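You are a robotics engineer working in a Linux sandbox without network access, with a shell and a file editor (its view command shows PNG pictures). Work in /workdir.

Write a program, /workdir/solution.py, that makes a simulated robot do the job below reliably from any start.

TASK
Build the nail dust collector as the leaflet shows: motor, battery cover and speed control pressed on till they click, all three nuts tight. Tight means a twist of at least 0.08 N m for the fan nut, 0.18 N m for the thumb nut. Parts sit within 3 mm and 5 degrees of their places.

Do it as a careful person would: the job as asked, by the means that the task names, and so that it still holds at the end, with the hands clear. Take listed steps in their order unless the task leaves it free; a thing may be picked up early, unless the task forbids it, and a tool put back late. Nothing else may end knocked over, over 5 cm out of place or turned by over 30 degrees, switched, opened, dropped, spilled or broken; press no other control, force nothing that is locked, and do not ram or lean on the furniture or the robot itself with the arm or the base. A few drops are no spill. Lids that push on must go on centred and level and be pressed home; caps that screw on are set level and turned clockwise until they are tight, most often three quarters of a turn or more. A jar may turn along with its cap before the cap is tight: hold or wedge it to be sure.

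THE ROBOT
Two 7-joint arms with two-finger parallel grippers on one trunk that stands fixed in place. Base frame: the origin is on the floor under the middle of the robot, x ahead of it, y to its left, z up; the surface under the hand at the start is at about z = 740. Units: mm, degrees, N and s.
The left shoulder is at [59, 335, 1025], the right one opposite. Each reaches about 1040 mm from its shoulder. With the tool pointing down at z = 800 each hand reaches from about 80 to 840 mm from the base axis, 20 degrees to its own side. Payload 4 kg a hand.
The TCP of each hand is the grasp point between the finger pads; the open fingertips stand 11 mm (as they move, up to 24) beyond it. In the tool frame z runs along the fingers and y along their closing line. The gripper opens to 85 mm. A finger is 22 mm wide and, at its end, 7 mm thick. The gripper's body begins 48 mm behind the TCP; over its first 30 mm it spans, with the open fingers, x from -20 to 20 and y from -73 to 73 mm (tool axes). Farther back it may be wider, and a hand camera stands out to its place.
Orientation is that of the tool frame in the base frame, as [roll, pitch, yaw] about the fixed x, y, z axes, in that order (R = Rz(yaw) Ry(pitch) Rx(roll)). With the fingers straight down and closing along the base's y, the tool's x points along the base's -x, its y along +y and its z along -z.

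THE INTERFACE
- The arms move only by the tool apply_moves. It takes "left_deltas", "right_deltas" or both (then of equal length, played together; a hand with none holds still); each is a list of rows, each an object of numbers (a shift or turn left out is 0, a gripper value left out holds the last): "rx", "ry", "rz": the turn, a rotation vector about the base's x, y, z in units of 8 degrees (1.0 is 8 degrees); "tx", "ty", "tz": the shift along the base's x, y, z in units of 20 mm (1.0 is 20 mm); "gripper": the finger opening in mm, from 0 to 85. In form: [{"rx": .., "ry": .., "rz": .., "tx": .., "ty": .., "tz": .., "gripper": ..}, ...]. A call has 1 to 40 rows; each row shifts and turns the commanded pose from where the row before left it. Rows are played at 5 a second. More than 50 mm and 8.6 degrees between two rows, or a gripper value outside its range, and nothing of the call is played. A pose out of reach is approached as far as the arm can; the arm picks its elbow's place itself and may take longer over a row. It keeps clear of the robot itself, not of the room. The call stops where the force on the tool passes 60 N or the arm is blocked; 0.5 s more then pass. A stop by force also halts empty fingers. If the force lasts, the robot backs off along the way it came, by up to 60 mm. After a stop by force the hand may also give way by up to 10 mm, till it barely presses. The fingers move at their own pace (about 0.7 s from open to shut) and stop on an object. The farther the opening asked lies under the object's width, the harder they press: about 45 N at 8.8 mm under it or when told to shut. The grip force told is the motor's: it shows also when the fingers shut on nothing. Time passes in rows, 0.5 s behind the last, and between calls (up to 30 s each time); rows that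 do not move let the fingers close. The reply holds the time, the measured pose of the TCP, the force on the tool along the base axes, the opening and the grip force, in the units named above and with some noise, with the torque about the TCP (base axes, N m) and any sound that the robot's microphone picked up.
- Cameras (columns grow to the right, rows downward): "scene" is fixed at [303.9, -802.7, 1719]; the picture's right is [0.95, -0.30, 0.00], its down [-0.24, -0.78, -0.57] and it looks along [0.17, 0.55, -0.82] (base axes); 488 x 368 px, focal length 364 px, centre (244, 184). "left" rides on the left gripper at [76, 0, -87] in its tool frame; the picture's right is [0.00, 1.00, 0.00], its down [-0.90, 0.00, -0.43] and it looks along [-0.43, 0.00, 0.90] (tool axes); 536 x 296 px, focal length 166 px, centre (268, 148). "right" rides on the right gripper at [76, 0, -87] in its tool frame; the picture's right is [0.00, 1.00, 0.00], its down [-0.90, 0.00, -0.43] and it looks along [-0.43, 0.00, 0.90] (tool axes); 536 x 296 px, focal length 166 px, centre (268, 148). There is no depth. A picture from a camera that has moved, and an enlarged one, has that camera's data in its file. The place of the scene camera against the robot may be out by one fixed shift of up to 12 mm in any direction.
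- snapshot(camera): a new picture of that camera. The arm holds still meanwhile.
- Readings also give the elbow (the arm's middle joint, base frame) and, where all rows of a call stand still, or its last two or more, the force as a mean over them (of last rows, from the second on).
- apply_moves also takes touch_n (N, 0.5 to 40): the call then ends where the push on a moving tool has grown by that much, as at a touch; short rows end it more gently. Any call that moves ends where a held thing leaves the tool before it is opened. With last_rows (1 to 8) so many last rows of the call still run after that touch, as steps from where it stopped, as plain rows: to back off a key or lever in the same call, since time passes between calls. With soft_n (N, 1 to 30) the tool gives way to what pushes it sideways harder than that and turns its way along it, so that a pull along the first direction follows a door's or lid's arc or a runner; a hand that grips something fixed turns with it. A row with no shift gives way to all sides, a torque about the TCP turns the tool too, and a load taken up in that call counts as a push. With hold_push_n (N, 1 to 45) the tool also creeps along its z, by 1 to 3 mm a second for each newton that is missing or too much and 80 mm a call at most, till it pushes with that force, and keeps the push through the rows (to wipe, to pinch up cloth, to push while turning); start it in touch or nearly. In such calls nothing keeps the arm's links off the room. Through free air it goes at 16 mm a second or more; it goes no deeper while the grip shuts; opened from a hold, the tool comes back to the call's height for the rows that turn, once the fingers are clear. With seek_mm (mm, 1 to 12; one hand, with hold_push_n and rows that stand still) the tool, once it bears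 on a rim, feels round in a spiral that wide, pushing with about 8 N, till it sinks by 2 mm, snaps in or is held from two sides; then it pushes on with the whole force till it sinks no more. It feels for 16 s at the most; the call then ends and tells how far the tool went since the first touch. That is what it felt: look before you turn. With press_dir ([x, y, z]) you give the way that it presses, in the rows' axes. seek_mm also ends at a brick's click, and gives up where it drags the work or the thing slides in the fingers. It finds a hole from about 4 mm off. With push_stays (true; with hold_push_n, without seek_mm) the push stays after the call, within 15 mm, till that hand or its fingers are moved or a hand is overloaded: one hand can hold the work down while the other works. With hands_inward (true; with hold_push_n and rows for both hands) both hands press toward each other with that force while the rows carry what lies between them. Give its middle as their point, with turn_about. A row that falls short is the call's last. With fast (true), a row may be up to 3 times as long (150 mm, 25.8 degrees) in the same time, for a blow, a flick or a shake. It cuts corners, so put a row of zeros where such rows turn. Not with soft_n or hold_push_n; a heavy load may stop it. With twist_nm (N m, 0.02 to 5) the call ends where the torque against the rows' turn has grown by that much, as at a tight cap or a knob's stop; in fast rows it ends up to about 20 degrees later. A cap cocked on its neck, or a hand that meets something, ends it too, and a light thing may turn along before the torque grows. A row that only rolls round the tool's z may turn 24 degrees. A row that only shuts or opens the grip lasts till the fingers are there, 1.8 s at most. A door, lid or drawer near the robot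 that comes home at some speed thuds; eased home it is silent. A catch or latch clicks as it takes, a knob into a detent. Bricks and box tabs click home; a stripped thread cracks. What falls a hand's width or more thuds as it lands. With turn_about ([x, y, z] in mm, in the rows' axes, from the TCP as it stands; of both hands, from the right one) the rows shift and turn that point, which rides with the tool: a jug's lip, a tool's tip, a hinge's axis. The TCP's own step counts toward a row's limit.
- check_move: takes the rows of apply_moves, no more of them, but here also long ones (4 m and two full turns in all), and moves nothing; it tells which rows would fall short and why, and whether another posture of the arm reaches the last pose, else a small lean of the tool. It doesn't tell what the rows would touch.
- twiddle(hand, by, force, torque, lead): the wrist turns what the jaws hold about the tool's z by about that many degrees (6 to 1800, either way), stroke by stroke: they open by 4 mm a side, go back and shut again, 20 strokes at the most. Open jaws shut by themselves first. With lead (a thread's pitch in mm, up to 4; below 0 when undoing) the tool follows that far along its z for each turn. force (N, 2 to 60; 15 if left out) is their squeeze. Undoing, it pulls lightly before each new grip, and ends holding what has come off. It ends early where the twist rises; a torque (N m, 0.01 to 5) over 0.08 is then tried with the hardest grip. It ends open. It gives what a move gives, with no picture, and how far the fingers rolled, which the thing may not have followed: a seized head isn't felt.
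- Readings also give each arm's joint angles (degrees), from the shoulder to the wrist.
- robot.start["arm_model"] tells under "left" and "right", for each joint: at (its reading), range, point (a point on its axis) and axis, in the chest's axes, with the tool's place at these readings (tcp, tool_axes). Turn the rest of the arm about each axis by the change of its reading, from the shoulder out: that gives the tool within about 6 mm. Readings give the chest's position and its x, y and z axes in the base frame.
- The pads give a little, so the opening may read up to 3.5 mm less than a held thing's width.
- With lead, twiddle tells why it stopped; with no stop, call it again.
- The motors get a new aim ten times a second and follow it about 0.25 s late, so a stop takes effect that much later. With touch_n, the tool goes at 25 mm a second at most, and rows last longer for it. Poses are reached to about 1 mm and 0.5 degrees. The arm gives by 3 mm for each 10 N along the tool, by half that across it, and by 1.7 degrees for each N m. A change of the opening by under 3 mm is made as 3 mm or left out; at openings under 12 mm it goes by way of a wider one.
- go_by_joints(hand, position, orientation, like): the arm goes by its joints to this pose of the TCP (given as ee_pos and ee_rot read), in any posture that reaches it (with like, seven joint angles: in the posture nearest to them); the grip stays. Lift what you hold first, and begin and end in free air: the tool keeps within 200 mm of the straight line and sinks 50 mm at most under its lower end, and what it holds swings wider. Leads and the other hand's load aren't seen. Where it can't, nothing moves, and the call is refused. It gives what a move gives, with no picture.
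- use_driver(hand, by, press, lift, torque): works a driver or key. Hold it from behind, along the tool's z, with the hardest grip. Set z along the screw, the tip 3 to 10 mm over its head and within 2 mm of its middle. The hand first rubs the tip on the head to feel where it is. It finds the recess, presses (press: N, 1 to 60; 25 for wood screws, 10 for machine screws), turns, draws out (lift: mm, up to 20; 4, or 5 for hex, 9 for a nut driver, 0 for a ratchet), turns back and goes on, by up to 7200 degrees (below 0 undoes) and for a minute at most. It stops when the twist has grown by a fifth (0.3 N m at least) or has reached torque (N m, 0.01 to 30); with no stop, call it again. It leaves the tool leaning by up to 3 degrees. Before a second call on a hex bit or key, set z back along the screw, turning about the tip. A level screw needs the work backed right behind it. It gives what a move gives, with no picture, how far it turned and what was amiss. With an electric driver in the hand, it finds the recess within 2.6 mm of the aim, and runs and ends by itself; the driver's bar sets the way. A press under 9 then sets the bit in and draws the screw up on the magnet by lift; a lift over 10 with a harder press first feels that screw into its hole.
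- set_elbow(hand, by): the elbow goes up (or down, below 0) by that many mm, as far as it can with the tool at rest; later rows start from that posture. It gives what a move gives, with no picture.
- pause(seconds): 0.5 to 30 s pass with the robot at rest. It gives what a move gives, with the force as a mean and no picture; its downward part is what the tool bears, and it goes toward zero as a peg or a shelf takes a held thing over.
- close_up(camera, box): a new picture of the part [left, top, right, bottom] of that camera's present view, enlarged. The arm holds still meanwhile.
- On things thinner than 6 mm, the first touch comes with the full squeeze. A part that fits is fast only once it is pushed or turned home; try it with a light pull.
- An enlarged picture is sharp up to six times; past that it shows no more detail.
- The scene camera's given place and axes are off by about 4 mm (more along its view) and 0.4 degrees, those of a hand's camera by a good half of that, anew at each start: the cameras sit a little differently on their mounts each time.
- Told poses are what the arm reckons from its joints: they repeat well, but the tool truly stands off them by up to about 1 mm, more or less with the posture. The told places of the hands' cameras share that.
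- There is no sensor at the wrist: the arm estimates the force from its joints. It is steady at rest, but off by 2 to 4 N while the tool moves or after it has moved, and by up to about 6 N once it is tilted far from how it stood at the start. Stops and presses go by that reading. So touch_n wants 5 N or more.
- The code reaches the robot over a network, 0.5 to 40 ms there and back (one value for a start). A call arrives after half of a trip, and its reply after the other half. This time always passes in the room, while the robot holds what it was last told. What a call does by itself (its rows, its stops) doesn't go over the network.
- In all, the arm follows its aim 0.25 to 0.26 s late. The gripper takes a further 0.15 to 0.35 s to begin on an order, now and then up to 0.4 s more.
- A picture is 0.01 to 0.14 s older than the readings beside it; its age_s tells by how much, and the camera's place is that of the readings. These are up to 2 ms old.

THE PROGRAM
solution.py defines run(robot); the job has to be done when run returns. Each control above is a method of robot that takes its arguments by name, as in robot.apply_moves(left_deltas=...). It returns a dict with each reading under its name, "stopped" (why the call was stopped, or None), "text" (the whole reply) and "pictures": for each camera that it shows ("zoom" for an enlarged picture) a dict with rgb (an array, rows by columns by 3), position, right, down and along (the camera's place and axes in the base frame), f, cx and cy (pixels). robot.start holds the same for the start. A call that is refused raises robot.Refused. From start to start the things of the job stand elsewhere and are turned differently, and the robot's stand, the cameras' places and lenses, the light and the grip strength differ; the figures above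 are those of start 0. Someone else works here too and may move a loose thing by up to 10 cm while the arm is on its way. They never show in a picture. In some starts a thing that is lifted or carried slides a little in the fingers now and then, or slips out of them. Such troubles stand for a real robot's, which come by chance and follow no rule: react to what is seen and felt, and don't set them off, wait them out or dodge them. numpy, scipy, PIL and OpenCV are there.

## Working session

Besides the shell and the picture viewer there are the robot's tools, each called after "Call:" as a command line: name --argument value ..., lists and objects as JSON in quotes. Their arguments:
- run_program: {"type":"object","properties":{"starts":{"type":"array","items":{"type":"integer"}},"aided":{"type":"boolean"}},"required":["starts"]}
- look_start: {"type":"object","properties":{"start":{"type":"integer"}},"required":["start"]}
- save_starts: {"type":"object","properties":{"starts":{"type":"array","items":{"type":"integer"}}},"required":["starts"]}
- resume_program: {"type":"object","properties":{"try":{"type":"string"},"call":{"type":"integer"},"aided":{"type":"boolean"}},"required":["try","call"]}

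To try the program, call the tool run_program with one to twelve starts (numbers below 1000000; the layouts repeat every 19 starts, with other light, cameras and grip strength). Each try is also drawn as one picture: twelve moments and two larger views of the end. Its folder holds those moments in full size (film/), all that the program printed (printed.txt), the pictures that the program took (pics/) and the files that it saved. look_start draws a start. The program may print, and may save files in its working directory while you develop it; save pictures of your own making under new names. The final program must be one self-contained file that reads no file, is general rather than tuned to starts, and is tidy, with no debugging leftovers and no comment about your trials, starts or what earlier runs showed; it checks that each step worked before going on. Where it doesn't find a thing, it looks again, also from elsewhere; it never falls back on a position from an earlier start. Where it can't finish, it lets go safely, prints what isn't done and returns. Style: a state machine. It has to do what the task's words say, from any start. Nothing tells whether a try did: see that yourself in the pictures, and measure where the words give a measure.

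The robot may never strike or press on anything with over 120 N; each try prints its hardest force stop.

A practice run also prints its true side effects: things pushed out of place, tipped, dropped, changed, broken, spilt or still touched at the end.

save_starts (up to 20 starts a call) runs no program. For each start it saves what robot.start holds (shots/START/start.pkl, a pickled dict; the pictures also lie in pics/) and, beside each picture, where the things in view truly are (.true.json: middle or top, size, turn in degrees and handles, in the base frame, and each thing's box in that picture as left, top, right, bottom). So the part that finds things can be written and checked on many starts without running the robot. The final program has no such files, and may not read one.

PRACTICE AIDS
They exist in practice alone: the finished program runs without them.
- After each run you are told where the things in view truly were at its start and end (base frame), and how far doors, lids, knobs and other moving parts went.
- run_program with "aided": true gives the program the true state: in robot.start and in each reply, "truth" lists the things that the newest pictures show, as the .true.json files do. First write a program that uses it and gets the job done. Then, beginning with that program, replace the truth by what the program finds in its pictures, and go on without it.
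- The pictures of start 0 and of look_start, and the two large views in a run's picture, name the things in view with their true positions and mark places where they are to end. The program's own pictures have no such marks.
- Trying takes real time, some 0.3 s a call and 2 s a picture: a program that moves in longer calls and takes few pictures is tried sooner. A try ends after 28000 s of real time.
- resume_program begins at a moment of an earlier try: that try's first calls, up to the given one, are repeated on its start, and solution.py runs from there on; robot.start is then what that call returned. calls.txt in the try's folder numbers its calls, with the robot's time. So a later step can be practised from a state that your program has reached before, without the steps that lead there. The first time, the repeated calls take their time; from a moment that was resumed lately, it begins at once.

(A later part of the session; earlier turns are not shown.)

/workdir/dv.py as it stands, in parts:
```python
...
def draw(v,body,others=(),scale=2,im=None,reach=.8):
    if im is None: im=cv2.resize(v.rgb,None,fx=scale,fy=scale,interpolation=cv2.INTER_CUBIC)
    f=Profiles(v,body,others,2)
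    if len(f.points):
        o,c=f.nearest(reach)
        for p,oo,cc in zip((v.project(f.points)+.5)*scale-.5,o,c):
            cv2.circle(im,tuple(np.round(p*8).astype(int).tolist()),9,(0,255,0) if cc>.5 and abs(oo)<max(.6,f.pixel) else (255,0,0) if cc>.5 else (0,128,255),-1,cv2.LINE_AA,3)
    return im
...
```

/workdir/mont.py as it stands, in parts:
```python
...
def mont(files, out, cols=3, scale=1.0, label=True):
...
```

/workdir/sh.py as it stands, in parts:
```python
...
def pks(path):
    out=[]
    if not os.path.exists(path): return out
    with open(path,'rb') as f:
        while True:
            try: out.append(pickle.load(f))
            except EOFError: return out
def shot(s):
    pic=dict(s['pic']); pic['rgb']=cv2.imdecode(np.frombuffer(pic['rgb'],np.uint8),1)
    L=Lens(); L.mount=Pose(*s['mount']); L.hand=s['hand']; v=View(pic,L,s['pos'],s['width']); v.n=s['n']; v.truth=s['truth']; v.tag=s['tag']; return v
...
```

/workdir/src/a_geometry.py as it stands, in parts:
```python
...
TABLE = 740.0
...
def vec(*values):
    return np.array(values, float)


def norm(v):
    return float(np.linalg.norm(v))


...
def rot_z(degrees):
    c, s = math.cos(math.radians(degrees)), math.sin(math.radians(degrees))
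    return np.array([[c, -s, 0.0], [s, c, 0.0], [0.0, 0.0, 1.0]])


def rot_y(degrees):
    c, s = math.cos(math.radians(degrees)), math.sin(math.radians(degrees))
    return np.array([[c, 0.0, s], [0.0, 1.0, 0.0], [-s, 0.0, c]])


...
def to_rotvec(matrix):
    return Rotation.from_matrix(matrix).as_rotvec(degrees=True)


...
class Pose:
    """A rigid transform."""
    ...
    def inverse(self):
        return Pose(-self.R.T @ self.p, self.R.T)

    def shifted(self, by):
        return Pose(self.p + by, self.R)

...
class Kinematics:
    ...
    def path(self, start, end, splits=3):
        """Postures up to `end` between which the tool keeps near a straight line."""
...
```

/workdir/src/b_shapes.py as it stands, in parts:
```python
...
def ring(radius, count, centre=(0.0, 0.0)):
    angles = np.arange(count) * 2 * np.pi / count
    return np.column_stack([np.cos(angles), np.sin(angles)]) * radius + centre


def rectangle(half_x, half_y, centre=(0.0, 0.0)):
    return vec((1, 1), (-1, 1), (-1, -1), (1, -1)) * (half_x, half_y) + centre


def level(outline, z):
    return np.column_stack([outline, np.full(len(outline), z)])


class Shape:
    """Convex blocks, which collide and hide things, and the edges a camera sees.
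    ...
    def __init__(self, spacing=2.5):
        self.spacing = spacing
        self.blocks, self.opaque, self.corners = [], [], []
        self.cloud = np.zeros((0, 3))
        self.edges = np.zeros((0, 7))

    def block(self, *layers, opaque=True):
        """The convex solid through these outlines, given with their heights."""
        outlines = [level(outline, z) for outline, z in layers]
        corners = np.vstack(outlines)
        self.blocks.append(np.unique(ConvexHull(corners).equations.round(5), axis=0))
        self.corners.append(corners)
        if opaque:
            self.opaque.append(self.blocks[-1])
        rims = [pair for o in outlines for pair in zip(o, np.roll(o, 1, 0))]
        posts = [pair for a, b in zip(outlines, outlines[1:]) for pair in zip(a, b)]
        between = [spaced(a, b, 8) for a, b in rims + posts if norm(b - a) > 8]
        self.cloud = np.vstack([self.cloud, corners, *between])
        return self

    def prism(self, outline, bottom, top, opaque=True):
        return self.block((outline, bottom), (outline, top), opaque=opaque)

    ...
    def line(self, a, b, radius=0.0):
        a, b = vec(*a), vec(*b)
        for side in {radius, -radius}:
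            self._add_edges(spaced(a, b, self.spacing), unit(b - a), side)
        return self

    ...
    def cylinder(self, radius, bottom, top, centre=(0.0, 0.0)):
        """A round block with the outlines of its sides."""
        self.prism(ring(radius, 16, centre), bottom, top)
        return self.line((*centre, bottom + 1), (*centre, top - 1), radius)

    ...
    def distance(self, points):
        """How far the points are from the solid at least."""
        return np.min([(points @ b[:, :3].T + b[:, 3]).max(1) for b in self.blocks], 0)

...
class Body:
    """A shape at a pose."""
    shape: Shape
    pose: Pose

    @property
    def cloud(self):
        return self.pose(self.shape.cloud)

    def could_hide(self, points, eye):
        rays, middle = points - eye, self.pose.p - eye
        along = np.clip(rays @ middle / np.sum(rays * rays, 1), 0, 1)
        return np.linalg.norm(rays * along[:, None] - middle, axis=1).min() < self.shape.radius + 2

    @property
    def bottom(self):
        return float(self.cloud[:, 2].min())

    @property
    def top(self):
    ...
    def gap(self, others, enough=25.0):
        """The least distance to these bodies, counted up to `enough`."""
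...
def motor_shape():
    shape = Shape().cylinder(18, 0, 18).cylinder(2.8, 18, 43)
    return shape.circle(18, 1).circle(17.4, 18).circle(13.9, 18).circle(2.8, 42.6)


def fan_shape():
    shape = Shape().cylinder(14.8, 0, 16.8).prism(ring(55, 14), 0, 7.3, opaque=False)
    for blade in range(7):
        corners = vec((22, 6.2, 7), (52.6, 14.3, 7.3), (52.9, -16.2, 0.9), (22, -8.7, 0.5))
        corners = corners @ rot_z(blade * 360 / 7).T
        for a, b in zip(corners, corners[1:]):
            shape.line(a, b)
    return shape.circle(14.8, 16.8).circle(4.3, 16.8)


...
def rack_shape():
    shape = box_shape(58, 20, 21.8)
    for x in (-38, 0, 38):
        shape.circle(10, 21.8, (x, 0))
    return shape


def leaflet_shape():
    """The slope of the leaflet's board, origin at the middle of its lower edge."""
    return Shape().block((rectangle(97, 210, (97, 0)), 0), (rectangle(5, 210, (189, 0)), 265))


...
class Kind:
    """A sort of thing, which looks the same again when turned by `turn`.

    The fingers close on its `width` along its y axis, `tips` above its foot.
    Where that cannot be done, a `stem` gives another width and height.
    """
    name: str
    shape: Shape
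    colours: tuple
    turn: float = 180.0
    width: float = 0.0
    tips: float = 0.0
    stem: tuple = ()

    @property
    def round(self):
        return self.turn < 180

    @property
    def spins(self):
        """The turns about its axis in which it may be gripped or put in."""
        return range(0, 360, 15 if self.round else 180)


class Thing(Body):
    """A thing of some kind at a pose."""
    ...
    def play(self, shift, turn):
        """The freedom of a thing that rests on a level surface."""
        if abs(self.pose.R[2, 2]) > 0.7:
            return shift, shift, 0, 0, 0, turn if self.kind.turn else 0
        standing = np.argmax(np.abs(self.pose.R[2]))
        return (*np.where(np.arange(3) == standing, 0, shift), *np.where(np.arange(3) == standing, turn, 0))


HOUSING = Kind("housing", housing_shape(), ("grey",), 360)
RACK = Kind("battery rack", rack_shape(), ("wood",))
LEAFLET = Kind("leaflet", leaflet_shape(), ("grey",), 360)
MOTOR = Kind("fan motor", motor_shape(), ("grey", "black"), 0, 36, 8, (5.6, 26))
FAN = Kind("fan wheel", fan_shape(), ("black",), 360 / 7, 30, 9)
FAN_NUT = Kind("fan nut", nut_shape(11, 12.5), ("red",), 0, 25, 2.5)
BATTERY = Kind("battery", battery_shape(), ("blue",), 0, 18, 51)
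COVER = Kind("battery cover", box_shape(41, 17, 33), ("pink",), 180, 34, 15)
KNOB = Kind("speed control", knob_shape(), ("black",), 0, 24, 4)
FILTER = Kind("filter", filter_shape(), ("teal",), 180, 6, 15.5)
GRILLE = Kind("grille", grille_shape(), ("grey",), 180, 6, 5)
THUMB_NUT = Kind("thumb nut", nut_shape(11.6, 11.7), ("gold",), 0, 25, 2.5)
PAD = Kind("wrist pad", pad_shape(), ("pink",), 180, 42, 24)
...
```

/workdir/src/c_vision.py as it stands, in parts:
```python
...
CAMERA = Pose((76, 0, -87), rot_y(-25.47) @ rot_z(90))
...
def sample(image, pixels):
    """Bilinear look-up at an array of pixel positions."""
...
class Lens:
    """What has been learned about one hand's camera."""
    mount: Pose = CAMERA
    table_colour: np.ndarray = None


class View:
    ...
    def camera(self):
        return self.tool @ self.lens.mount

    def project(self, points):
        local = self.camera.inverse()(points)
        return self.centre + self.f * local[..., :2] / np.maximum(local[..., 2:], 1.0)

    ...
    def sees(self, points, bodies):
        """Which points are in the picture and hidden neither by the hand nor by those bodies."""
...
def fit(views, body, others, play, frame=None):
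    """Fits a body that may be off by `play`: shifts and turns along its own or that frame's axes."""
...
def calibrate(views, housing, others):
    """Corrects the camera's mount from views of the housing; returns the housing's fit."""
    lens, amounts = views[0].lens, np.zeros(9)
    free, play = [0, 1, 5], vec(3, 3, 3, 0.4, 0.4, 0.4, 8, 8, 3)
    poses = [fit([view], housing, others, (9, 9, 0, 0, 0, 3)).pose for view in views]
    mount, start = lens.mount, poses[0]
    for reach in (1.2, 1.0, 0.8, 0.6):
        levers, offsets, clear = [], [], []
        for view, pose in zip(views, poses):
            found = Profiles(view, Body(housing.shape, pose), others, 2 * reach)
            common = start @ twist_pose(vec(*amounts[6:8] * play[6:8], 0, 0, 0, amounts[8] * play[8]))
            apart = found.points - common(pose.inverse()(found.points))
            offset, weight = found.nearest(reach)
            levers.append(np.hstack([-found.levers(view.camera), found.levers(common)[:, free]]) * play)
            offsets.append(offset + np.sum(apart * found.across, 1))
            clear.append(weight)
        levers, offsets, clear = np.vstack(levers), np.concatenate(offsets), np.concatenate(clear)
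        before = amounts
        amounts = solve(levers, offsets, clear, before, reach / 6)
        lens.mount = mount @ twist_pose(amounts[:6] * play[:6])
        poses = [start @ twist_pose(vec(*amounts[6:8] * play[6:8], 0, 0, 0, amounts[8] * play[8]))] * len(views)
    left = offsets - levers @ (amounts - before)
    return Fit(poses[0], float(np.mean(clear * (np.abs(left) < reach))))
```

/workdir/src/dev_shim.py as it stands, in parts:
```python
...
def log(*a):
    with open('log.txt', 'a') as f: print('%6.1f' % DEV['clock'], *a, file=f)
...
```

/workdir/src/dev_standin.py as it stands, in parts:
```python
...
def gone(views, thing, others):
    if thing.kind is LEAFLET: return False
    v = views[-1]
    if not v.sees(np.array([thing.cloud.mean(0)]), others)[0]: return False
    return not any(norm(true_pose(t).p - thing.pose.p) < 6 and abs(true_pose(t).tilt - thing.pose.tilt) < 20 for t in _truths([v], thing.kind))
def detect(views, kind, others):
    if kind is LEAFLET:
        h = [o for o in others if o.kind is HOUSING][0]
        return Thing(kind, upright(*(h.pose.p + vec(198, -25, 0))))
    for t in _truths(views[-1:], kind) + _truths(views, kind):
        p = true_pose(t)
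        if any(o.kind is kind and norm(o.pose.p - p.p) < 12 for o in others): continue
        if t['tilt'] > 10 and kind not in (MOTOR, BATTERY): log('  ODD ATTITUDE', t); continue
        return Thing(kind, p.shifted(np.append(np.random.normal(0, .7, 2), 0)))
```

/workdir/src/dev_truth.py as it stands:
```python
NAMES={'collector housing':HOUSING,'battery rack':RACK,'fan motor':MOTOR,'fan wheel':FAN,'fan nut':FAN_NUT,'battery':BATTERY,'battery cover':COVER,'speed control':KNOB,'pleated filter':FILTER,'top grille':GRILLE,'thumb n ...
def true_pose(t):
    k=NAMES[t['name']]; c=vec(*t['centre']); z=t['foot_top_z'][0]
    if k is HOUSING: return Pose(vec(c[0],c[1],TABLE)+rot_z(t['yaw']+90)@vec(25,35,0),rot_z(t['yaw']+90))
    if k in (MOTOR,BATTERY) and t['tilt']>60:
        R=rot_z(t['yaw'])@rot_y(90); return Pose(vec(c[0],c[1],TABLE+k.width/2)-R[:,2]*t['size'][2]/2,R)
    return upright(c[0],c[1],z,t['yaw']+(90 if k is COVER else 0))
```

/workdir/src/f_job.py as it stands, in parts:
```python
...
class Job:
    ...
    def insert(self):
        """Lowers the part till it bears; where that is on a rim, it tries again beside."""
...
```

```bash
cd /workdir && python3 - <<'E'
import re
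p='src/b_shapes.py'; s=open(p).read()
s=s.replace('''        self.blocks, self.opaque, self.corners = [], [], []
''','''        self.blocks, self.opaque, self.opaque_corners = [], [], []
''')
s=s.replace('''        self.corners.append(corners)
        if opaque:
            self.opaque.append(self.blocks[-1])
''','''        if opaque:
            self.opaque.append(self.blocks[-1])
            self.opaque_corners.append(corners)
''')
s=s.replace('''    shape = Shape().cylinder(14.8, 0, 16.8).prism(ring(55, 14), 0, 7.3, opaque=False)
''','''    shape = Shape().cylinder(14.8, 0, 16.8)
''')
s=s.replace('''        corners = corners @ rot_z(blade * 360 / 7).T
''','''        corners = corners @ rot_z(blade * 360 / 7).T
        shape.block((corners[:2, :2], 7.3), (corners[:2, :2], 6), (corners[2:, :2], 0), (corners[2:, :2], 1.3))
''')
s=s.replace('''    return Shape().block((rectangle(97, 210, (97, 0)), 0), (rectangle(5, 210, (189, 0)), 265))
''','''    shape = Shape(6.0).block((rectangle(97, 210, (97, 0)), 0), (rectangle(5, 210, (189, 0)), 265))
    for side in (1, -1):
        shape.line((0, side * 210, 1), (62, side * 210, 90))
    return shape.line((0, -210, 1), (0, 210, 1))
''')
s=s.replace("    colours: tuple\n","    colour: str\n")
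for a,b in (('("grey",)','"grey"'),('("wood",)','"wood"'),('("grey", "black")','"grey"'),('("black",)','"grey"'),('("red",)','"red"'),('("blue",)','"blue"'),('("pink",)','"pink"'),('("teal",)','"teal"'),('("gold",)','"gold"')): s=s.replace(a,b)
s=s.replace('''    @property
    def spins(self):''','''    @property
    def attitudes(self):
        """The ways in which it may rest on the table."""
        return (np.eye(3), rot_y(90)) if self in (MOTOR, BATTERY) else (np.eye(3),)

    @property
    def spins(self):''')
open(p,'w').write(s)
E
cat > src/c2_detect.py <<'E'


# ----------------------------------------------------------------------------
# Finding things by their colour and outline
# ----------------------------------------------------------------------------

# Hues as log(red / green) and log(green / blue), counted from the table's.
PALETTE = {"table": (0, 0), "grey": (-0.18, -0.21), "wood": (0.01, 0.15), "gold": (0.08, 0.47),
           "red": (0.75, -0.27), "pink": (0.15, -0.27), "blue": (-0.40, -0.52), "teal": (-0.52, -0.21)}
CHART_CORNER, CHART_SIZE = vec(150, -850), vec(950, 1550)


@functools.lru_cache(maxsize=12)
def colours_of(view):
    """The index in the palette for each pixel."""
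    hues = -np.diff(np.log(view.smooth + 6), axis=2)
    if view.lens.table_hue is None:
        spots = level(vec(*itertools.product(range(300, 850, 10), range(-550, 400, 10))), TABLE)
        seen = sample(hues, view.project(spots[view.sees(spots, [])]))
        warm = np.linalg.norm(seen - np.percentile(seen, 70, axis=0), axis=1) < 0.1
        view.lens.table_hue = np.median(seen[warm], 0)
    hues -= view.lens.table_hue
    return np.argmin([np.sum((hues - hue) ** 2, 2) for hue in PALETTE.values()], 0).astype(np.uint8)


@dataclass
class Match:
    """A thing, the share of its outline that is in view and the share that parts its colour from others."""
    thing: Thing
    score: float = 0.0
    seen: float = 0.0


class Chart:
    """A view laid flat on the table: 1 where it shows the kind's colour, -1 elsewhere, 0 where it is hidden."""

    def __init__(self, view, kind, others):
        self.kind, self.eye = kind, view.camera.p
        self.cell = float(np.clip(kind.shape.radius / 30, 1.3, 5.0))
        lens = vec((view.f, 0, view.centre[0]), (0, view.f, view.centre[1]), (0, 0, 1))
        cells = np.column_stack([(self.cell, 0, 0), (0, self.cell, 0), vec(*CHART_CORNER, TABLE) - self.eye])
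        signs = np.where(colours_of(view) == list(PALETTE).index(kind.colour), 1, -1).astype(np.float32)
        self.signs = cv2.warpPerspective(signs, lens @ view.camera.R.T @ cells,
                                         (CHART_SIZE / self.cell).astype(int), flags=cv2.WARP_INVERSE_MAP)
        self.signs[grown(self.shadow(view.hand, *others), 3 / self.cell) > 0] = 0

    def shadow(self, *bodies):
        """The cells that these bodies cover as seen from the camera."""
        mask = np.zeros(self.signs.shape, np.uint8)
        for body in bodies:
            for corners in body.shape.opaque_corners:
                rays = body.pose(corners) - self.eye
                flat = self.eye[:2] + rays[:, :2] * (self.eye[2] - TABLE) / np.maximum(-rays[:, 2:], 5)
                outline = cv2.convexHull(np.rint((flat - CHART_CORNER) / self.cell * 8).astype(np.int32))
                cv2.fillConvexPoly(mask, outline, 1, shift=3)
        return mask

    def foreshortening(self, thing):
        return 1 - (thing.top - TABLE) / 2 / (self.eye[2] - TABLE)

    def match(self, thing, reach):
        """The thing where its outline suits the colour best, within `reach` mm."""
        mask, r = self.shadow(thing), math.ceil(reach / self.cell)
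        x, y, width, height = cv2.boundingRect(mask)
        if min(width, height) < 3:
            return Match(thing)
        inner = np.pad(mask[y:y + height, x:x + width], 4)
        inner, outer = inner - grown(inner, -3), grown(inner, 3) - inner
        weights = (inner / inner.sum() - outer / outer.sum()).astype(np.float32) / 2
        signs = cv2.warpAffine(self.signs, vec((1, 0, r + 4 - x), (0, 1, r + 4 - y)),
                               (width + 2 * r + 8, height + 2 * r + 8), flags=cv2.INTER_NEAREST)
        _, score, _, (i, j) = cv2.minMaxLoc(cv2.matchTemplate(signs, weights, cv2.TM_CCORR))
        seen = np.abs(weights * signs[j:j + height + 8, i:i + width + 8]).sum()
        shift = vec(i - r, j - r, 0) * self.cell * self.foreshortening(thing)
        return Match(Thing(thing.kind, thing.pose.shifted(shift)), score, float(seen))

    def patches(self):
        """The middles and reaches of the patches of colour that are of about the kind's size."""
        _, _, boxes, middles = cv2.connectedComponentsWithStats((cv2.blur(self.signs, (3, 3)) > 0.2).astype(np.uint8))
        across = np.ptp(self.kind.shape.cloud, axis=0)
        for box, middle in zip(boxes[1:], middles[1:]):
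            size = box[2:4].max() * self.cell
            if box[4] * self.cell ** 2 > across[0] * across[1] / 8 and size < 3 * across.max() + 150:
                yield CHART_CORNER + middle * self.cell, size / 2

    def candidates(self):
        """The best match on each patch for each way in which the kind may rest."""
        kind, step = self.kind, math.degrees(3 * self.cell / self.kind.shape.radius)
        for (middle, reach), attitude in itertools.product(self.patches(), kind.attitudes):
            period = (kind.turn if attitude[2, 2] > 0.5 else 360) or 1
            poses = [resting(kind, rot_z(yaw) @ attitude) for yaw in np.arange(0, period, step)]
            spot = self.eye[:2] + (middle - self.eye[:2]) * self.foreshortening(Thing(kind, poses[0]))
            for reach in (reach, 5 * self.cell):
                best, pose = max(((self.match(Thing(kind, pose.shifted(vec(*spot, 0))), reach), pose)
                                  for pose in poses), key=lambda pair: pair[0].score)
                spot = (best.thing.pose.p - pose.p)[:2]
            yield best


def grown(mask, cells):
    """The mask grown by that many cells, or shrunk if they are below zero."""
    disc = cv2.getStructuringElement(cv2.MORPH_ELLIPSE, (2 * round(abs(cells)) + 1,) * 2)
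    return (cv2.dilate if cells > 0 else cv2.erode)(mask, disc)


def resting(kind, R):
    """The pose of a thing that is turned so and rests on the table, its middle over the origin."""
    cloud = kind.shape.cloud @ R.T
    return Pose((*-(cloud.min(0) + cloud.max(0))[:2] / 2, TABLE - cloud[:, 2].min()), R)
E
sed -i 's/table_colour/table_hue/' src/c_vision.py
python3 - <<'E'
import sys; sys.path.insert(0,'/workdir')
from sh import *
cols=np.array([(120,80,40),(160,160,160),(230,200,120),(255,200,0),(255,0,0),(255,130,200),(0,0,255),(0,200,200)],np.uint8)
ims=[]
for r in (0,14,3):
    S=pks(f'runs/022_start{r}/shots.pks'); L={}
    for n in range(4):
        v=shot(S[n]); v.lens=L.setdefault(S[n]['hand'],v.lens); t=time.time(); c=colours_of(v); ims.append(cols[c])
    print(r,[l.table_hue for l in L.values()],time.time()-t)
mont(ims,'v/a.png',4,0.45)
E
```

```text
0 [array([0.27, 0.33], dtype=float32), array([0.24, 0.32], dtype=float32)] 0.41567349433898926
14 [array([0.03, 0.15], dtype=float32), array([0.15, 0.22], dtype=float32)] 0.45913100242614746
3 [array([0.17, 0.23], dtype=float32), array([0.19, 0.22], dtype=float32)] 0.3284618854522705
```

View /workdir/v/a.png

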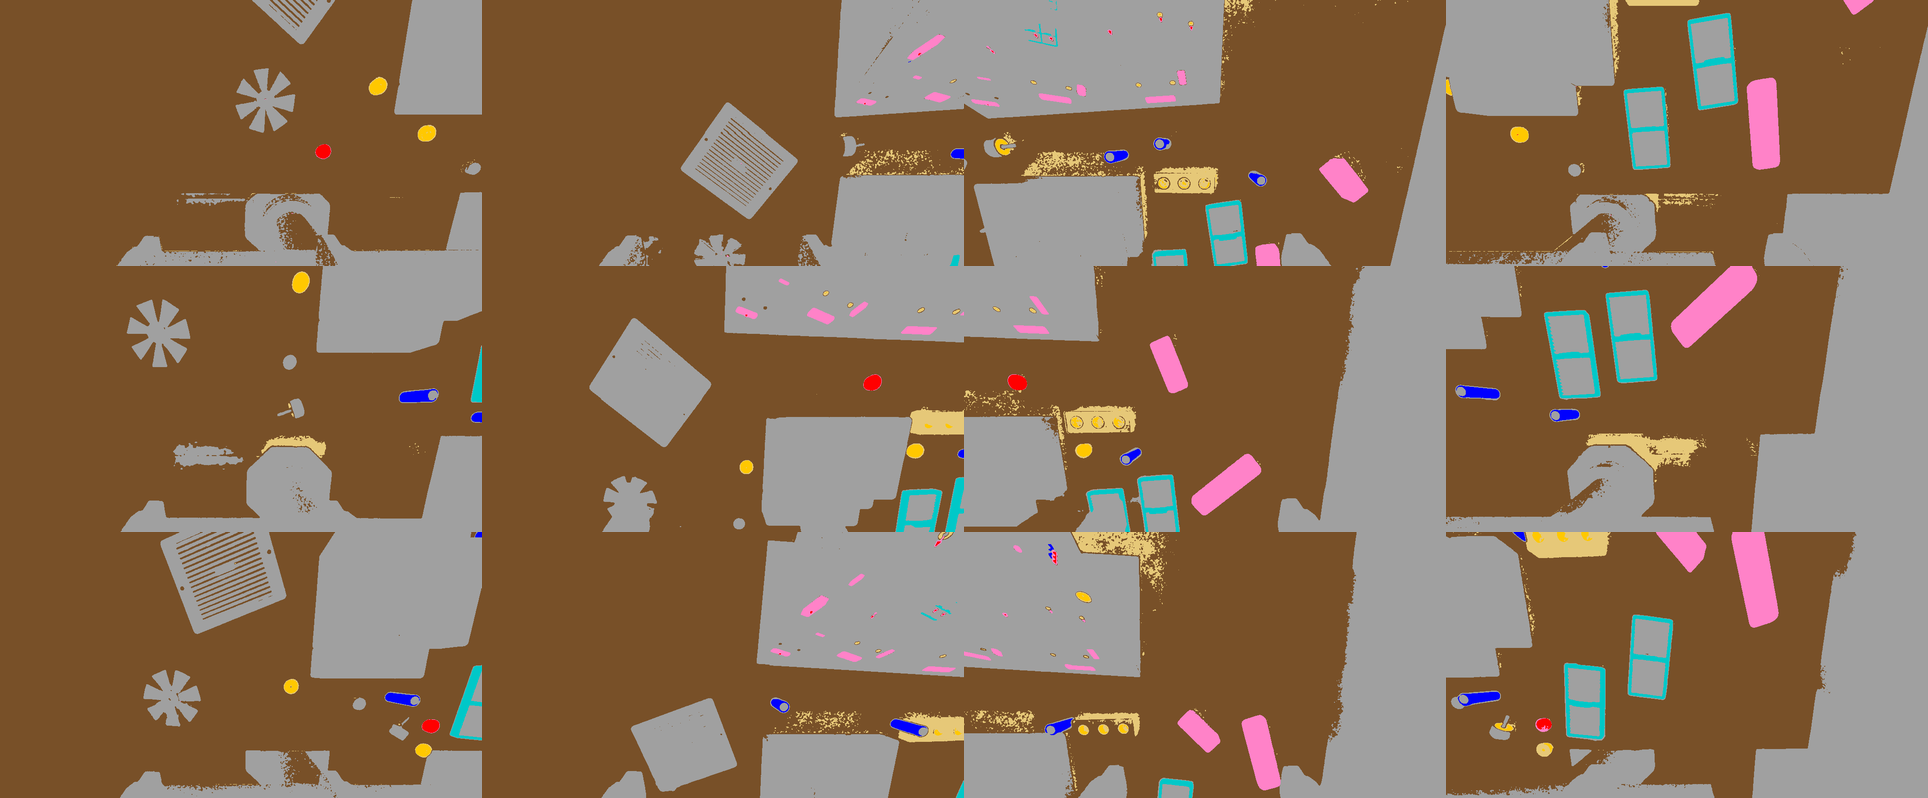

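```bash
cd /workdir && python3 - <<'E'
p='src/b_shapes.py'; s=open(p).read()
s=s.replace("    colour: str\n","    colours: str\n")
s=s.replace('motor_shape(), "grey"','motor_shape(), "grey gold"').replace('11.7), "gold"','11.7), "gold wood"').replace('rack_shape(), "wood"','rack_shape(), "wood gold"')
open(p,'w').write(s)
p='src/c2_detect.py'; s=open(p).read()
s=s.replace('''        signs = np.where(colours_of(view) == list(PALETTE).index(kind.colour), 1, -1).astype(np.float32)
''','''        signs = np.float32([1 if name in kind.colours else -1 for name in PALETTE])[colours_of(view)]
''')
open(p,'w').write(s)
E
cat > t_det.py <<'E'
from sh import *
import collections
ORDER=[HOUSING,LEAFLET,GRILLE,FILTER,PAD,RACK,FAN,COVER,BATTERY,MOTOR,FAN_NUT,THUMB_NUT,KNOB]
def centre(t): return t.pose((t.shape.cloud.min(0)+t.shape.cloud.max(0))/2)
def survey(run):
    S=pks(f'runs/{run}/shots.pks'); L={}; V=[]
    for n in range(4):
        v=shot(S[n]); v.lens=L.setdefault(S[n]['hand'],v.lens); V.append(v)
    T=list({(t['name'],tuple(t['centre'])):t for v in V for t in v.truth}.values())
    return V,T
if __name__=='__main__':
  out=[]
  for run in sys.argv[1:]:
    V,T=survey(run); known=[]; t0=time.time()
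    for kind in ORDER:
        rows=[]
        for v in V:
            ch=Chart(v,kind,known)
            for m in ch.candidates():
                if m.score<0.2: continue
                f=fit([v],m.thing,known,m.thing.play(1.5*ch.cell+1,math.degrees(2*ch.cell/kind.shape.radius)))
                th=Thing(kind,f.pose)
                if kind is LEAFLET: err=0 if abs(th.pose.p[0]-known[0].pose.p[0]-198)<30 and abs(th.pose.yaw)<10 and abs(th.pose.p[1]-known[0].pose.p[1]+25)<50 else 99
                else: err=min([norm((vec(*t['centre'])-centre(th))[:2]) for t in T if NAMES.get(t['name']) is kind],default=999)
                if kind is MOTOR and th.pose.tilt<45 or kind is BATTERY and th.pose.tilt>45: err+=100
                rows.append((m.score*f.support,m,f,th,err,v.n))
                out.append((run,kind.name,v.n,m.score,m.seen,f.support,f.seen,err,th.pose.p,th.pose.yaw))
        rows.sort(key=lambda r:-r[0]); n={FILTER:2,THUMB_NUT:2,BATTERY:3}.get(kind,1); got=[]
        for r in rows:
            if len(got)<n and all(norm(centre(g[3])-centre(r[3]))>15 for g in got): got.append(r)
        known+=[g[3] for g in got]
        for g in got:
            if g[4]>4 or g[0]<.3 or kind is LEAFLET: print(' ',run,kind.name,'v%d score %.2f/%.2f sup %.2f/%.2f err %.1f'%(g[5],g[1].score,g[1].seen,g[2].support,g[2].seen,g[4]),g[3].pose.p-known[0].pose.p,'%.1f'%g[3].pose.yaw)
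        if len(got)<n: print(' ',run,kind.name,'MISSING')
    print(run,'%.1fs'%(time.time()-t0))
  pickle.dump(out,open('v/det.pkl','wb'))
  for k in ORDER:
    R=np.array([o[3:8] for o in out if o[1]==k.name]); g=R[R[:,4]<6]; b=R[R[:,4]>=6]
    f=lambda a:'n%d score %s sup %s prod %s'%(len(a),np.percentile(a[:,0],[0,50,100]),np.percentile(a[:,2],[0,50,100]),np.percentile(a[:,0]*a[:,2],[0,50,100])) if len(a) else '-'
    print('%-13s good'%k.name,f(g),'\n              bad ',f(b))
E
python3 t_det.py 022_start{0,3,4,5,9,13,14,17}
```

```text
  022_start0 leaflet v2 score 0.24/0.29 sup 0.91/0.90 err 99.0 [194.02 -99.69   0.  ] 3.5
  022_start0 battery v2 score 0.38/1.00 sup 0.73/0.92 err 3.1 [  76.81 -376.51    0.  ] 0.0
  022_start0 battery v2 score 0.36/1.00 sup 0.72/0.92 err 3.5 [ 136.38 -210.36    0.  ] 0.0
  022_start0 speed control v0 score 0.34/0.98 sup 0.83/0.75 err 3.4 [-218.58  -68.1     0.  ] 0.0
022_start0 28.2s
  022_start3 leaflet v1 score 0.25/0.40 sup 0.30/0.69 err 99.0 [ 387.66 -113.2     0.  ] 176.0
  022_start3 grille v1 score 0.86/0.99 sup 0.94/1.00 err 4.4 [ 46.58 242.39   0.  ] 110.1
  022_start3 battery rack v1 score 0.56/0.78 sup 0.82/0.71 err 4.8 [  86.2  -243.68    0.  ] 91.8
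  022_start3 fan wheel v0 score 0.65/1.00 sup 0.91/1.00 err 5.7 [-165.65  347.18    0.  ] 24.4
  022_start3 battery v3 score 0.65/1.00 sup 0.72/0.76 err 123.1 [-157.07  -78.93    9.  ] 97.4
  022_start3 battery v1 score 0.54/1.00 sup 0.76/0.93 err 4.6 [137.46  64.86   0.  ] 0.0
  022_start3 fan nut v0 score 0.80/1.00 sup 0.90/0.84 err 4.2 [-218.22 -156.02    0.  ] 0.0
  022_start3 thumb nut v0 score 0.87/1.00 sup 0.84/0.82 err 4.8 [-142.78  122.04    0.  ] 0.0
022_start3 31.6s
  022_start4 leaflet v1 score 0.20/0.25 sup 0.79/0.75 err 99.0 [191.25  52.03   0.  ] -2.5
  022_start4 filter v2 score 0.76/1.00 sup 0.80/0.83 err 4.2 [ -46.27 -337.12    0.  ] 171.9
  022_start4 wrist pad v2 score 0.77/1.00 sup 0.87/0.47 err 6.7 [ -40.3  -512.56    0.  ] 65.6
  022_start4 battery v1 score 0.61/1.00 sup 0.50/0.76 err 121.0 [104.9   15.34   9.  ] -90.7
022_start4 30.0s
  022_start5 housing v2 score 0.66/0.78 sup 0.61/0.93 err 4.5 [0. 0. 0.] -0.3
  022_start5 leaflet v2 score 0.21/0.27 sup 0.98/0.74 err 0.0 [203.82 -22.62   0.  ] -1.1
  022_start5 grille v1 score 0.94/1.00 sup 0.53/1.00 err 5.7 [ 44.94 255.27   0.  ] 69.6
  022_start5 filter v2 score 0.79/1.00 sup 0.92/0.82 err 4.8 [ -86.82 -346.54    0.  ] 91.6
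  022_start5 fan wheel v0 score 0.67/1.00 sup 0.88/1.00 err 4.0 [-138.38  379.19    0.  ] 4.6
  022_start5 battery cover v2 score 0.82/1.00 sup 0.83/0.75 err 4.0 [ -33.4  -511.98    0.  ] 178.0
  022_start5 battery v1 score 0.63/1.00 sup 0.59/0.76 err 124.7 [113.74 -22.11   9.  ] -85.0
  022_start5 fan motor v1 score 0.48/0.91 sup 0.61/0.87 err 4.8 [115.46  10.13  18.  ] 51.6
  022_start5 fan nut v0 score 0.87/1.00 sup 0.87/0.85 err 4.7 [-162.36  -13.05    0.  ] 0.0
  022_start5 speed control v3 score 0.50/1.00 sup 0.50/0.83 err 152.2 [-216.1  -221.22    0.  ] 0.0
022_start5 28.4s
  022_start9 housing v2 score 0.45/0.53 sup 0.82/0.39 err 8.4 [0. 0. 0.] 0.2
  022_start9 leaflet v2 score 0.28/0.35 sup 0.81/0.94 err 99.0 [ 185.75 -111.2     0.  ] -8.4
  022_start9 filter v3 score 0.69/1.00 sup 0.77/0.83 err 6.9 [ -31.38 -364.15    0.  ] 83.5
  022_start9 filter v3 score 0.57/1.00 sup 0.88/0.80 err 8.4 [-109.39 -239.01    0.  ] 89.5
  022_start9 wrist pad v3 score 0.82/1.00 sup 0.86/0.50 err 6.6 [ -42.21 -542.25    0.  ] 26.9
  022_start9 battery rack v3 score 0.83/1.00 sup 0.86/0.77 err 8.4 [  64.14 -241.79    0.  ] 90.3
  022_start9 battery cover v3 score 0.80/1.00 sup 0.88/0.69 err 7.5 [-226.53 -312.64    0.  ] 91.7
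  022_start9 battery v0 score 0.72/1.00 sup 0.76/0.76 err 124.7 [-185.12   -4.08    9.  ] -102.2
  022_start9 battery v3 score 0.46/1.00 sup 0.48/0.92 err 123.3 [-208.72   36.8     9.  ] -73.5
  022_start9 fan motor v0 score 0.42/1.00 sup 0.57/0.62 err 2.1 [-98.07 162.21  18.  ] -96.4
  022_start9 thumb nut v3 score 0.86/1.00 sup 0.79/0.82 err 8.5 [-163.36 -108.37    0.  ] 0.0
  022_start9 speed control v3 score 0.51/1.00 sup 0.80/0.82 err 8.7 [-223.77 -175.88    0.  ] 0.0
022_start9 27.4s
  022_start13 leaflet v1 score 0.25/0.42 sup 0.30/0.68 err 99.0 [397.94 -46.57   0.  ] 176.4
  022_start13 battery v2 score 0.70/0.98 sup 0.68/0.76 err 121.1 [138.56  -6.35   9.  ] 97.4
  022_start13 fan motor v1 score 0.51/1.00 sup 0.57/0.82 err 2.7 [ 32.15 210.77  18.  ] -67.8
022_start13 32.2s
  022_start14 leaflet v1 score 0.20/0.29 sup 0.74/0.80 err 0.0 [209.46 -45.39   0.  ] -2.0
  022_start14 battery v3 score 0.68/1.00 sup 0.65/0.76 err 124.7 [-196.12  -89.93    9.  ] 85.9
  022_start14 fan motor v0 score 0.52/1.00 sup 0.55/0.87 err 3.2 [-216.24  110.9    18.  ] 114.6
022_start14 26.6s
  022_start17 leaflet v2 score 0.22/0.33 sup 0.60/0.73 err 99.0 [ 106.92 -682.44    0.  ] -90.1
  022_start17 filter v2 score 0.77/1.00 sup 0.87/0.78 err 5.5 [ -77.17 -479.71    0.  ] 11.2
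  022_start17 battery v3 score 0.65/1.00 sup 0.67/0.93 err 4.4 [-218.13 -221.11    0.  ] 0.0
  022_start17 battery v2 score 0.48/1.00 sup 0.74/0.93 err 4.7 [  -2.59 -316.2     0.  ] 0.0
  022_start17 thumb nut v3 score 0.85/1.00 sup 0.80/0.82 err 5.0 [-226.48  -97.48    0.  ] 0.0
022_start17 31.0s
housing       good n22 score [0.3  0.41 0.78] sup [0.51 0.8  0.95] prod [0.22 0.34 0.65] 
              bad  n75 score [0.2  0.3  0.62] sup [0.   0.2  0.82] prod [0.   0.06 0.37]
leaflet       good n3 score [0.2  0.21 0.24] sup [0.43 0.74 0.98] prod [0.1  0.15 0.21] 
              bad  n16 score [0.2  0.23 0.34] sup [0.   0.05 0.91] prod [0.   0.01 0.23]
grille        good n13 score [0.34 0.84 0.94] sup [0.53 0.92 0.96] prod [0.33 0.73 0.84] 
              bad  n85 score [0.2  0.32 0.65] sup [0.01 0.34 0.87] prod [0.   0.12 0.43]
filter        good n24 score [0.4  0.63 0.79] sup [0.76 0.88 0.94] prod [0.37 0.55 0.73] 
              bad  n7 score [0.22 0.47 0.69] sup [0.41 0.6  0.88] prod [0.09 0.29 0.53]
wrist pad     good n11 score [0.33 0.73 0.91] sup [0.66 0.85 0.87] prod [0.27 0.62 0.77] 
              bad  n16 score [0.27 0.32 0.82] sup [0.3  0.36 0.89] prod [0.09 0.15 0.71]
battery rack  good n13 score [0.33 0.58 0.68] sup [0.82 0.93 0.97] prod [0.29 0.56 0.65] 
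              bad  n16 score [0.25 0.32 0.83] sup [0.08 0.21 0.89] prod [0.03 0.07 0.71]
fan wheel     good n12 score [0.25 0.64 0.69] sup [0.79 0.88 0.92] prod [0.23 0.53 0.61] 
              bad  n15 score [0.2  0.21 0.34] sup [0.02 0.15 0.86] prod [0.01 0.03 0.29]
battery cover good n12 score [0.37 0.78 0.88] sup [0.71 0.84 0.95] prod [0.31 0.68 0.76] 
              bad  n2 score [0.23 0.52 0.8 ] sup [0.59 0.73 0.88] prod [0.14 0.42 0.7 ]
battery       good n33 score [0.22 0.58 0.68] sup [0.58 0.76 0.91] prod [0.2  0.42 0.55] 
              bad  n39 score [0.21 0.43 0.72] sup [0.19 0.48 0.76] prod [0.05 0.2  0.55]
fan motor     good n15 score [0.32 0.48 0.53] sup [0.46 0.6  0.75] prod [0.19 0.29 0.34] 
              bad  n163 score [0.2  0.29 0.45] sup [0.02 0.23 0.64] prod [0.   0.07 0.18]
fan nut       good n14 score [0.25 0.77 0.87] sup [0.76 0.87 0.92] prod [0.23 0.68 0.76] 
              bad  n2 score [0.23 0.43 0.64] sup [0.85 0.86 0.87] prod [0.2  0.37 0.54]
thumb nut     good n24 score [0.47 0.82 0.92] sup [0.64 0.79 0.92] prod [0.32 0.64 0.85] 
              bad  n47 score [0.2  0.26 0.86] sup [0.03 0.21 0.89] prod [0.01 0.06 0.68]
speed control good n7 score [0.34 0.51 0.7 ] sup [0.71 0.83 0.9 ] prod [0.28 0.4  0.5 ] 
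              bad  n50 score [0.2  0.32 0.51] sup [0.   0.31 0.8 ] prod [0.   0.09 0.41]
```

```bash
cd /workdir && python3 - <<'E'
from t_det import *
for r in (3,5,9,17):
    run=f'022_start{r}'; S=pks(f'runs/{run}/shots.pks'); V,T=survey(run)
    M={s['hand']:Pose(*s['mount']) for s in S}
    for cal in (0,1):
        line=[]
        for v in V:
            if cal: v.lens.mount=M[v.lens.hand]
            E=[]
            for t in v.truth:
                k=NAMES.get(t['name'])
                if k in (FAN_NUT,THUMB_NUT,FILTER,FAN,COVER,RACK,KNOB):
                    th=Thing(k,true_pose(t)); f=fit([v],th,[],th.play(11,3))
                    if f.support>.7 and f.seen>.6: E.append((f.pose.p-th.pose.p)[:2])
            line.append(np.median(E,0).round(1).tolist() if E else None)
        print(r,'cal' if cal else 'raw',line)
    print({h:((CAMERA.inverse()@m).p.round(1).tolist(),to_rotvec((CAMERA.inverse()@m).R).round(2).tolist()) for h,m in M.items()})
E
```

```text
3 raw [[-4.6, 0.1], None, [-1.5, 0.5], [-0.9, 0.1]]
3 cal [[-1.6, -0.2], None, [-1.5, 0.5], [-0.9, 0.1]]
{'left': ([0.3, -2.4, -1.3], [0.07, -0.02, 0.0]), 'right': ([0.0, 0.0, 0.0], [0.0, 0.0, 0.0])}
5 raw [[-3.0, -1.5], [-8.1, 2.4], [-4.2, 1.8], [-1.5, 2.4]]
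5 cal [[-0.9, -0.7], [-1.6, 0.9], [-2.8, 0.0], [-0.8, -0.2]]
{'left': ([2.7, -1.4, 4.0], [0.4, -0.25, 0.11]), 'right': ([0.1, -0.6, 1.8], [0.12, 0.23, 0.11])}
9 raw [[-1.1, -1.1], [-0.1, -0.5], [-7.0, -3.3], [-7.7, -3.2]]
9 cal [[-1.3, -0.4], [-1.2, 0.6], [-7.0, -3.3], [-7.7, -3.2]]
{'left': ([-0.2, -0.4, -3.2], [-0.08, -0.12, -0.06]), 'right': ([0.0, 0.0, 0.0], [0.0, 0.0, 0.0])}
17 raw [[2.0, -0.3], [1.6, 0.9], [-4.3, 2.6], [-1.6, 1.8]]
17 cal [[-1.3, -0.1], [-2.1, 0.3], [-0.7, 0.1], [0.8, -0.0]]
{'left': ([-0.7, 1.6, -0.3], [-0.24, 0.01, 0.02]), 'right': ([1.3, -1.8, 2.0], [0.25, -0.01, -0.04])}
```

```bash
cd /workdir && python3 - <<'E'
p='src/b_shapes.py'; s=open(p).read()
s=s.replace('leaflet_shape(), "grey", 360)','leaflet_shape(), "grey", 50)')
s=s.replace('''    """A sort of thing, which looks the same again when turned by `turn`.
''','''    """A sort of thing, with its colours and the range of turns that have to be told apart.
''')
open(p,'w').write(s)
p='src/c2_detect.py'; s=open(p).read()
s=s.replace("for yaw in np.arange(0, period, step)]","for yaw in np.arange(-period / 2, period / 2, step)]")
s+='''

def detect(views, kind, others):
    """The best match for a thing of this kind that its edges bear out, or None."""
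    charts = [(Chart(view, kind, others), view) for view in views]
    found = [(match, chart.cell, view) for chart, view in charts for match in chart.candidates()]
    best, best_merit = None, 0.06
    for match, cell, view in sorted(found, key=lambda entry: -entry[0].score):
        if match.score < max(0.3 * match.seen, best_merit):
            continue
        thing = match.thing
        edges = fit([view], thing, others, thing.play(1.5 * cell + 1, math.degrees(2 * cell / kind.shape.radius)))
        merit = match.score * edges.support * edges.seen * (0.6 if kind is BATTERY and thing.pose.tilt > 45 else 1)
        thing.pose = edges.pose
        if edges.support > 0.45 and edges.seen > 0.35 and merit > best_merit and thing.gap(others) > -6:
            best, best_merit = match, merit
    return best


def follow(view, thing, others):
    """The thing if this view leaves it where it was, another one if it has moved, or None if it is gone."""
    here = Chart(view, thing.kind, others).match(thing, 5)
    if here.seen < 0.5 or here.score > 0.7 * here.seen:
        return thing
    found = detect([view], thing.kind, others)
    if found and found.score > here.score + 0.1:
        moved = thing.shape.distance(thing.pose.inverse()(found.thing.cloud)).max()
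        return found.thing if moved > 5 else thing
    return thing if here.score > 0.15 * here.seen else None
'''
open(p,'w').write(s)
E
cat > t_det2.py <<'E'
from t_det import *
def err_of(th,T,h=None):
    if th.kind is LEAFLET: return 0
    e=min([norm((vec(*t['centre'])-centre(th))[:2])+100*(abs(t['tilt']-th.pose.tilt)>30) for t in T if NAMES.get(t['name']) is th.kind],default=999); return e
if __name__=='__main__':
  for run in sys.argv[1:]:
    V,T=survey(run); S=pks(f'runs/{run}/shots.pks'); known=[]; t0=time.time(); line=''
    for kind in [HOUSING,LEAFLET,GRILLE,FILTER,FILTER,PAD,RACK,FAN,COVER,BATTERY,BATTERY,BATTERY,MOTOR,FAN_NUT,THUMB_NUT,THUMB_NUT,KNOB]:
        if kind is GRILLE:
            for v in V:
                own=[shot(s) for s in S[4:10] if s['hand']==v.lens.hand]
                if v.lens.mount is CAMERA and len(own)==3:
                    for o in own: o.lens=v.lens
                    f=calibrate(own,known[0],known[1:]); known[0].pose=f.pose
        m=detect(V,kind,known)
        if m is None: line+=' %s:MISSING'%kind.name; continue
        known.append(m.thing); e=err_of(m.thing,T)
        if e>3 or kind is LEAFLET: line+=' %s:%.1f(%.2f)'%(kind.name,e,m.score)+(str((m.thing.pose.p-known[0].pose.p)[:2].round())+'%.0f'%m.thing.pose.yaw if kind is LEAFLET else '')
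    print(run,line,'%.0fs'%(time.time()-t0),flush=True)
E
(python3 t_det2.py 022_start{0,3,4,5} > v/o1.txt &  python3 t_det2.py 022_start{9,13,14,17} > v/o2.txt; wait); cat v/o1.txt v/o2.txt
```

```text
022_start0  housing:3.2(0.46) leaflet:0.0(0.24)[ 194. -100.]4 wrist pad:3.0(0.83) battery rack:3.4(0.75) battery cover:3.4(0.75) battery:3.4(0.61) battery:3.1(0.37) battery:3.5(0.36) thumb nut:3.7(0.80) speed control:3.4(0.35) 19s
022_start3  housing:3.2(0.55) leaflet:MISSING grille:4.4(0.80) battery rack:4.8(0.49) fan wheel:5.3(0.69) battery:4.6(0.54) fan nut:4.2(0.82) thumb nut:4.8(0.86) speed control:4.5(0.46) 23s
022_start4  leaflet:0.0(0.20)[191.  52.]-3 filter:4.2(0.72) filter:3.1(0.54) wrist pad:6.7(0.88) battery cover:3.9(0.80) battery:3.7(0.61) battery:3.9(0.41) 21s
022_start5  housing:4.5(0.64) leaflet:0.0(0.21)[204. -23.]-1 grille:5.4(0.89) filter:4.8(0.78) battery rack:3.6(0.67) fan wheel:4.0(0.63) battery cover:4.0(0.78) battery:3.6(0.68) battery:3.5(0.47) fan motor:4.7(0.48) fan nut:4.7(0.87) thumb nut:3.7(0.82) thumb nut:3.6(0.70) speed control:MISSING 22s
022_start9  housing:8.4(0.40) leaflet:0.0(0.28)[ 186. -111.]-8 filter:8.4(0.71) filter:6.9(0.73) wrist pad:6.5(0.81) battery rack:8.4(0.80) battery cover:7.5(0.80) battery:8.9(0.44) battery:MISSING thumb nut:8.5(0.86) speed control:8.7(0.50) 22s
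022_start13  housing:3.7(0.46) leaflet:0.0(0.20)[197. -21.]-4 fan wheel:3.2(0.64) battery:3.7(0.63) fan nut:3.4(0.69) thumb nut:3.2(0.54) speed control:3.6(0.44) 25s
022_start14  leaflet:0.0(0.19)[210. -45.]-2 grille:3.1(0.79) filter:3.1(0.71) fan wheel:3.1(0.67) fan motor:3.2(0.51) thumb nut:3.2(0.81) 19s
022_start17  leaflet:0.0(0.24)[212.   9.]1 filter:5.5(0.75) wrist pad:3.9(0.82) battery:3.3(0.56) battery:4.4(0.65) battery:4.7(0.48) fan motor:3.1(0.47) thumb nut:5.1(0.85) thumb nut:3.1(0.82) 24s
```

```bash
cd /workdir && sed -i 's/if v.lens.mount is CAMERA and len(own)==3:/if v.n in (0,2):/' t_det2.py && sed -i 's/(9, 9, 0, 0, 0, 3)).pose for view in views/(13, 13, 0, 0, 0, 3)).pose for view in views/' src/c_vision.py && (python3 t_det2.py 022_start{0,3,4,5} > v/o1.txt &  python3 t_det2.py 022_start{9,13,14,17} > v/o2.txt; wait); cat v/o1.txt v/o2.txt
python3 - <<'E'
from t_det import *
V,T=survey('022_start3'); h=detect(V,HOUSING,[]).thing; print(h.pose.p)
ims=[]
for v in V[1:3]:
    ch=Chart(v,LEAFLET,[h]); print(list(ch.patches()))
    im=cv2.resize(v.rgb,None,fx=.7,fy=.7)
    for m in ch.candidates():
        f=fit([v],m.thing,[h],m.thing.play(8.5,2)); print(v.n,m.score,m.seen,m.thing.pose.p,m.thing.pose.yaw,f.support,f.seen)
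        im=draw(v,Body(LEAFLET.shape,f.pose),[h],.7,im)
    ims.append(im)
V,T=survey('022_start9'); ims+= [cv2.resize(v.rgb,None,fx=.7,fy=.7) for v in (V[0],V[3])]
mont(ims,'v/a.png',2,1)
E
```

```text
022_start0  housing:3.2(0.46) leaflet:0.0(0.24)[ 194. -100.]4 21s
022_start3  housing:3.2(0.55) leaflet:MISSING 24s
022_start4  leaflet:0.0(0.20)[191.  52.]-3 filter:3.6(0.73) wrist pad:3.7(0.88) battery cover:3.3(0.81) battery:3.2(0.37) speed control:3.1(0.58) 20s
022_start5  housing:4.5(0.64) leaflet:0.0(0.21)[204. -23.]-1 battery cover:3.0(0.79) 21s
022_start9  housing:8.4(0.40) leaflet:0.0(0.28)[ 186. -111.]-8 battery:MISSING 22s
022_start13  housing:3.7(0.46) leaflet:0.0(0.20)[197. -21.]-4 battery:3.2(0.63) battery:3.3(0.62) fan motor:MISSING speed control:3.2(0.45) 24s
022_start14  leaflet:0.0(0.19)[210. -45.]-2 22s
022_start17  leaflet:0.0(0.24)[212.   9.]1 24s
[537.01  35.04 740.  ]
[(array([841.31, -51.3 ]), np.float64(195.0)), (array([581.45, 278.59]), np.float64(105.0))]
1 0.06708530336618423 0.6659826636314392 [590.08  84.33 740.  ] 23.503212143916546 0.2819945693056218 0.8773584905660378
1 0.08994106948375702 0.7912720441818237 [565.96 125.77 740.  ] 23.503212143916546 0.4221442511295403 0.6981132075471698
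[(array([ 700.52, -749.77]), np.float64(247.5)), (array([ 837.28, -127.98]), np.float64(170.0))]
2 0.0980214849114418 0.5494248867034912 [ 642.43 -760.17  740.  ] -25.0 0.004239947495912546 0.7075471698113207
2 0.12160812318325043 0.25545382499694824 [ 731.54 -120.41  740.  ] -2.9530853891288444 0.6445145114450768 0.7547169811320755
```

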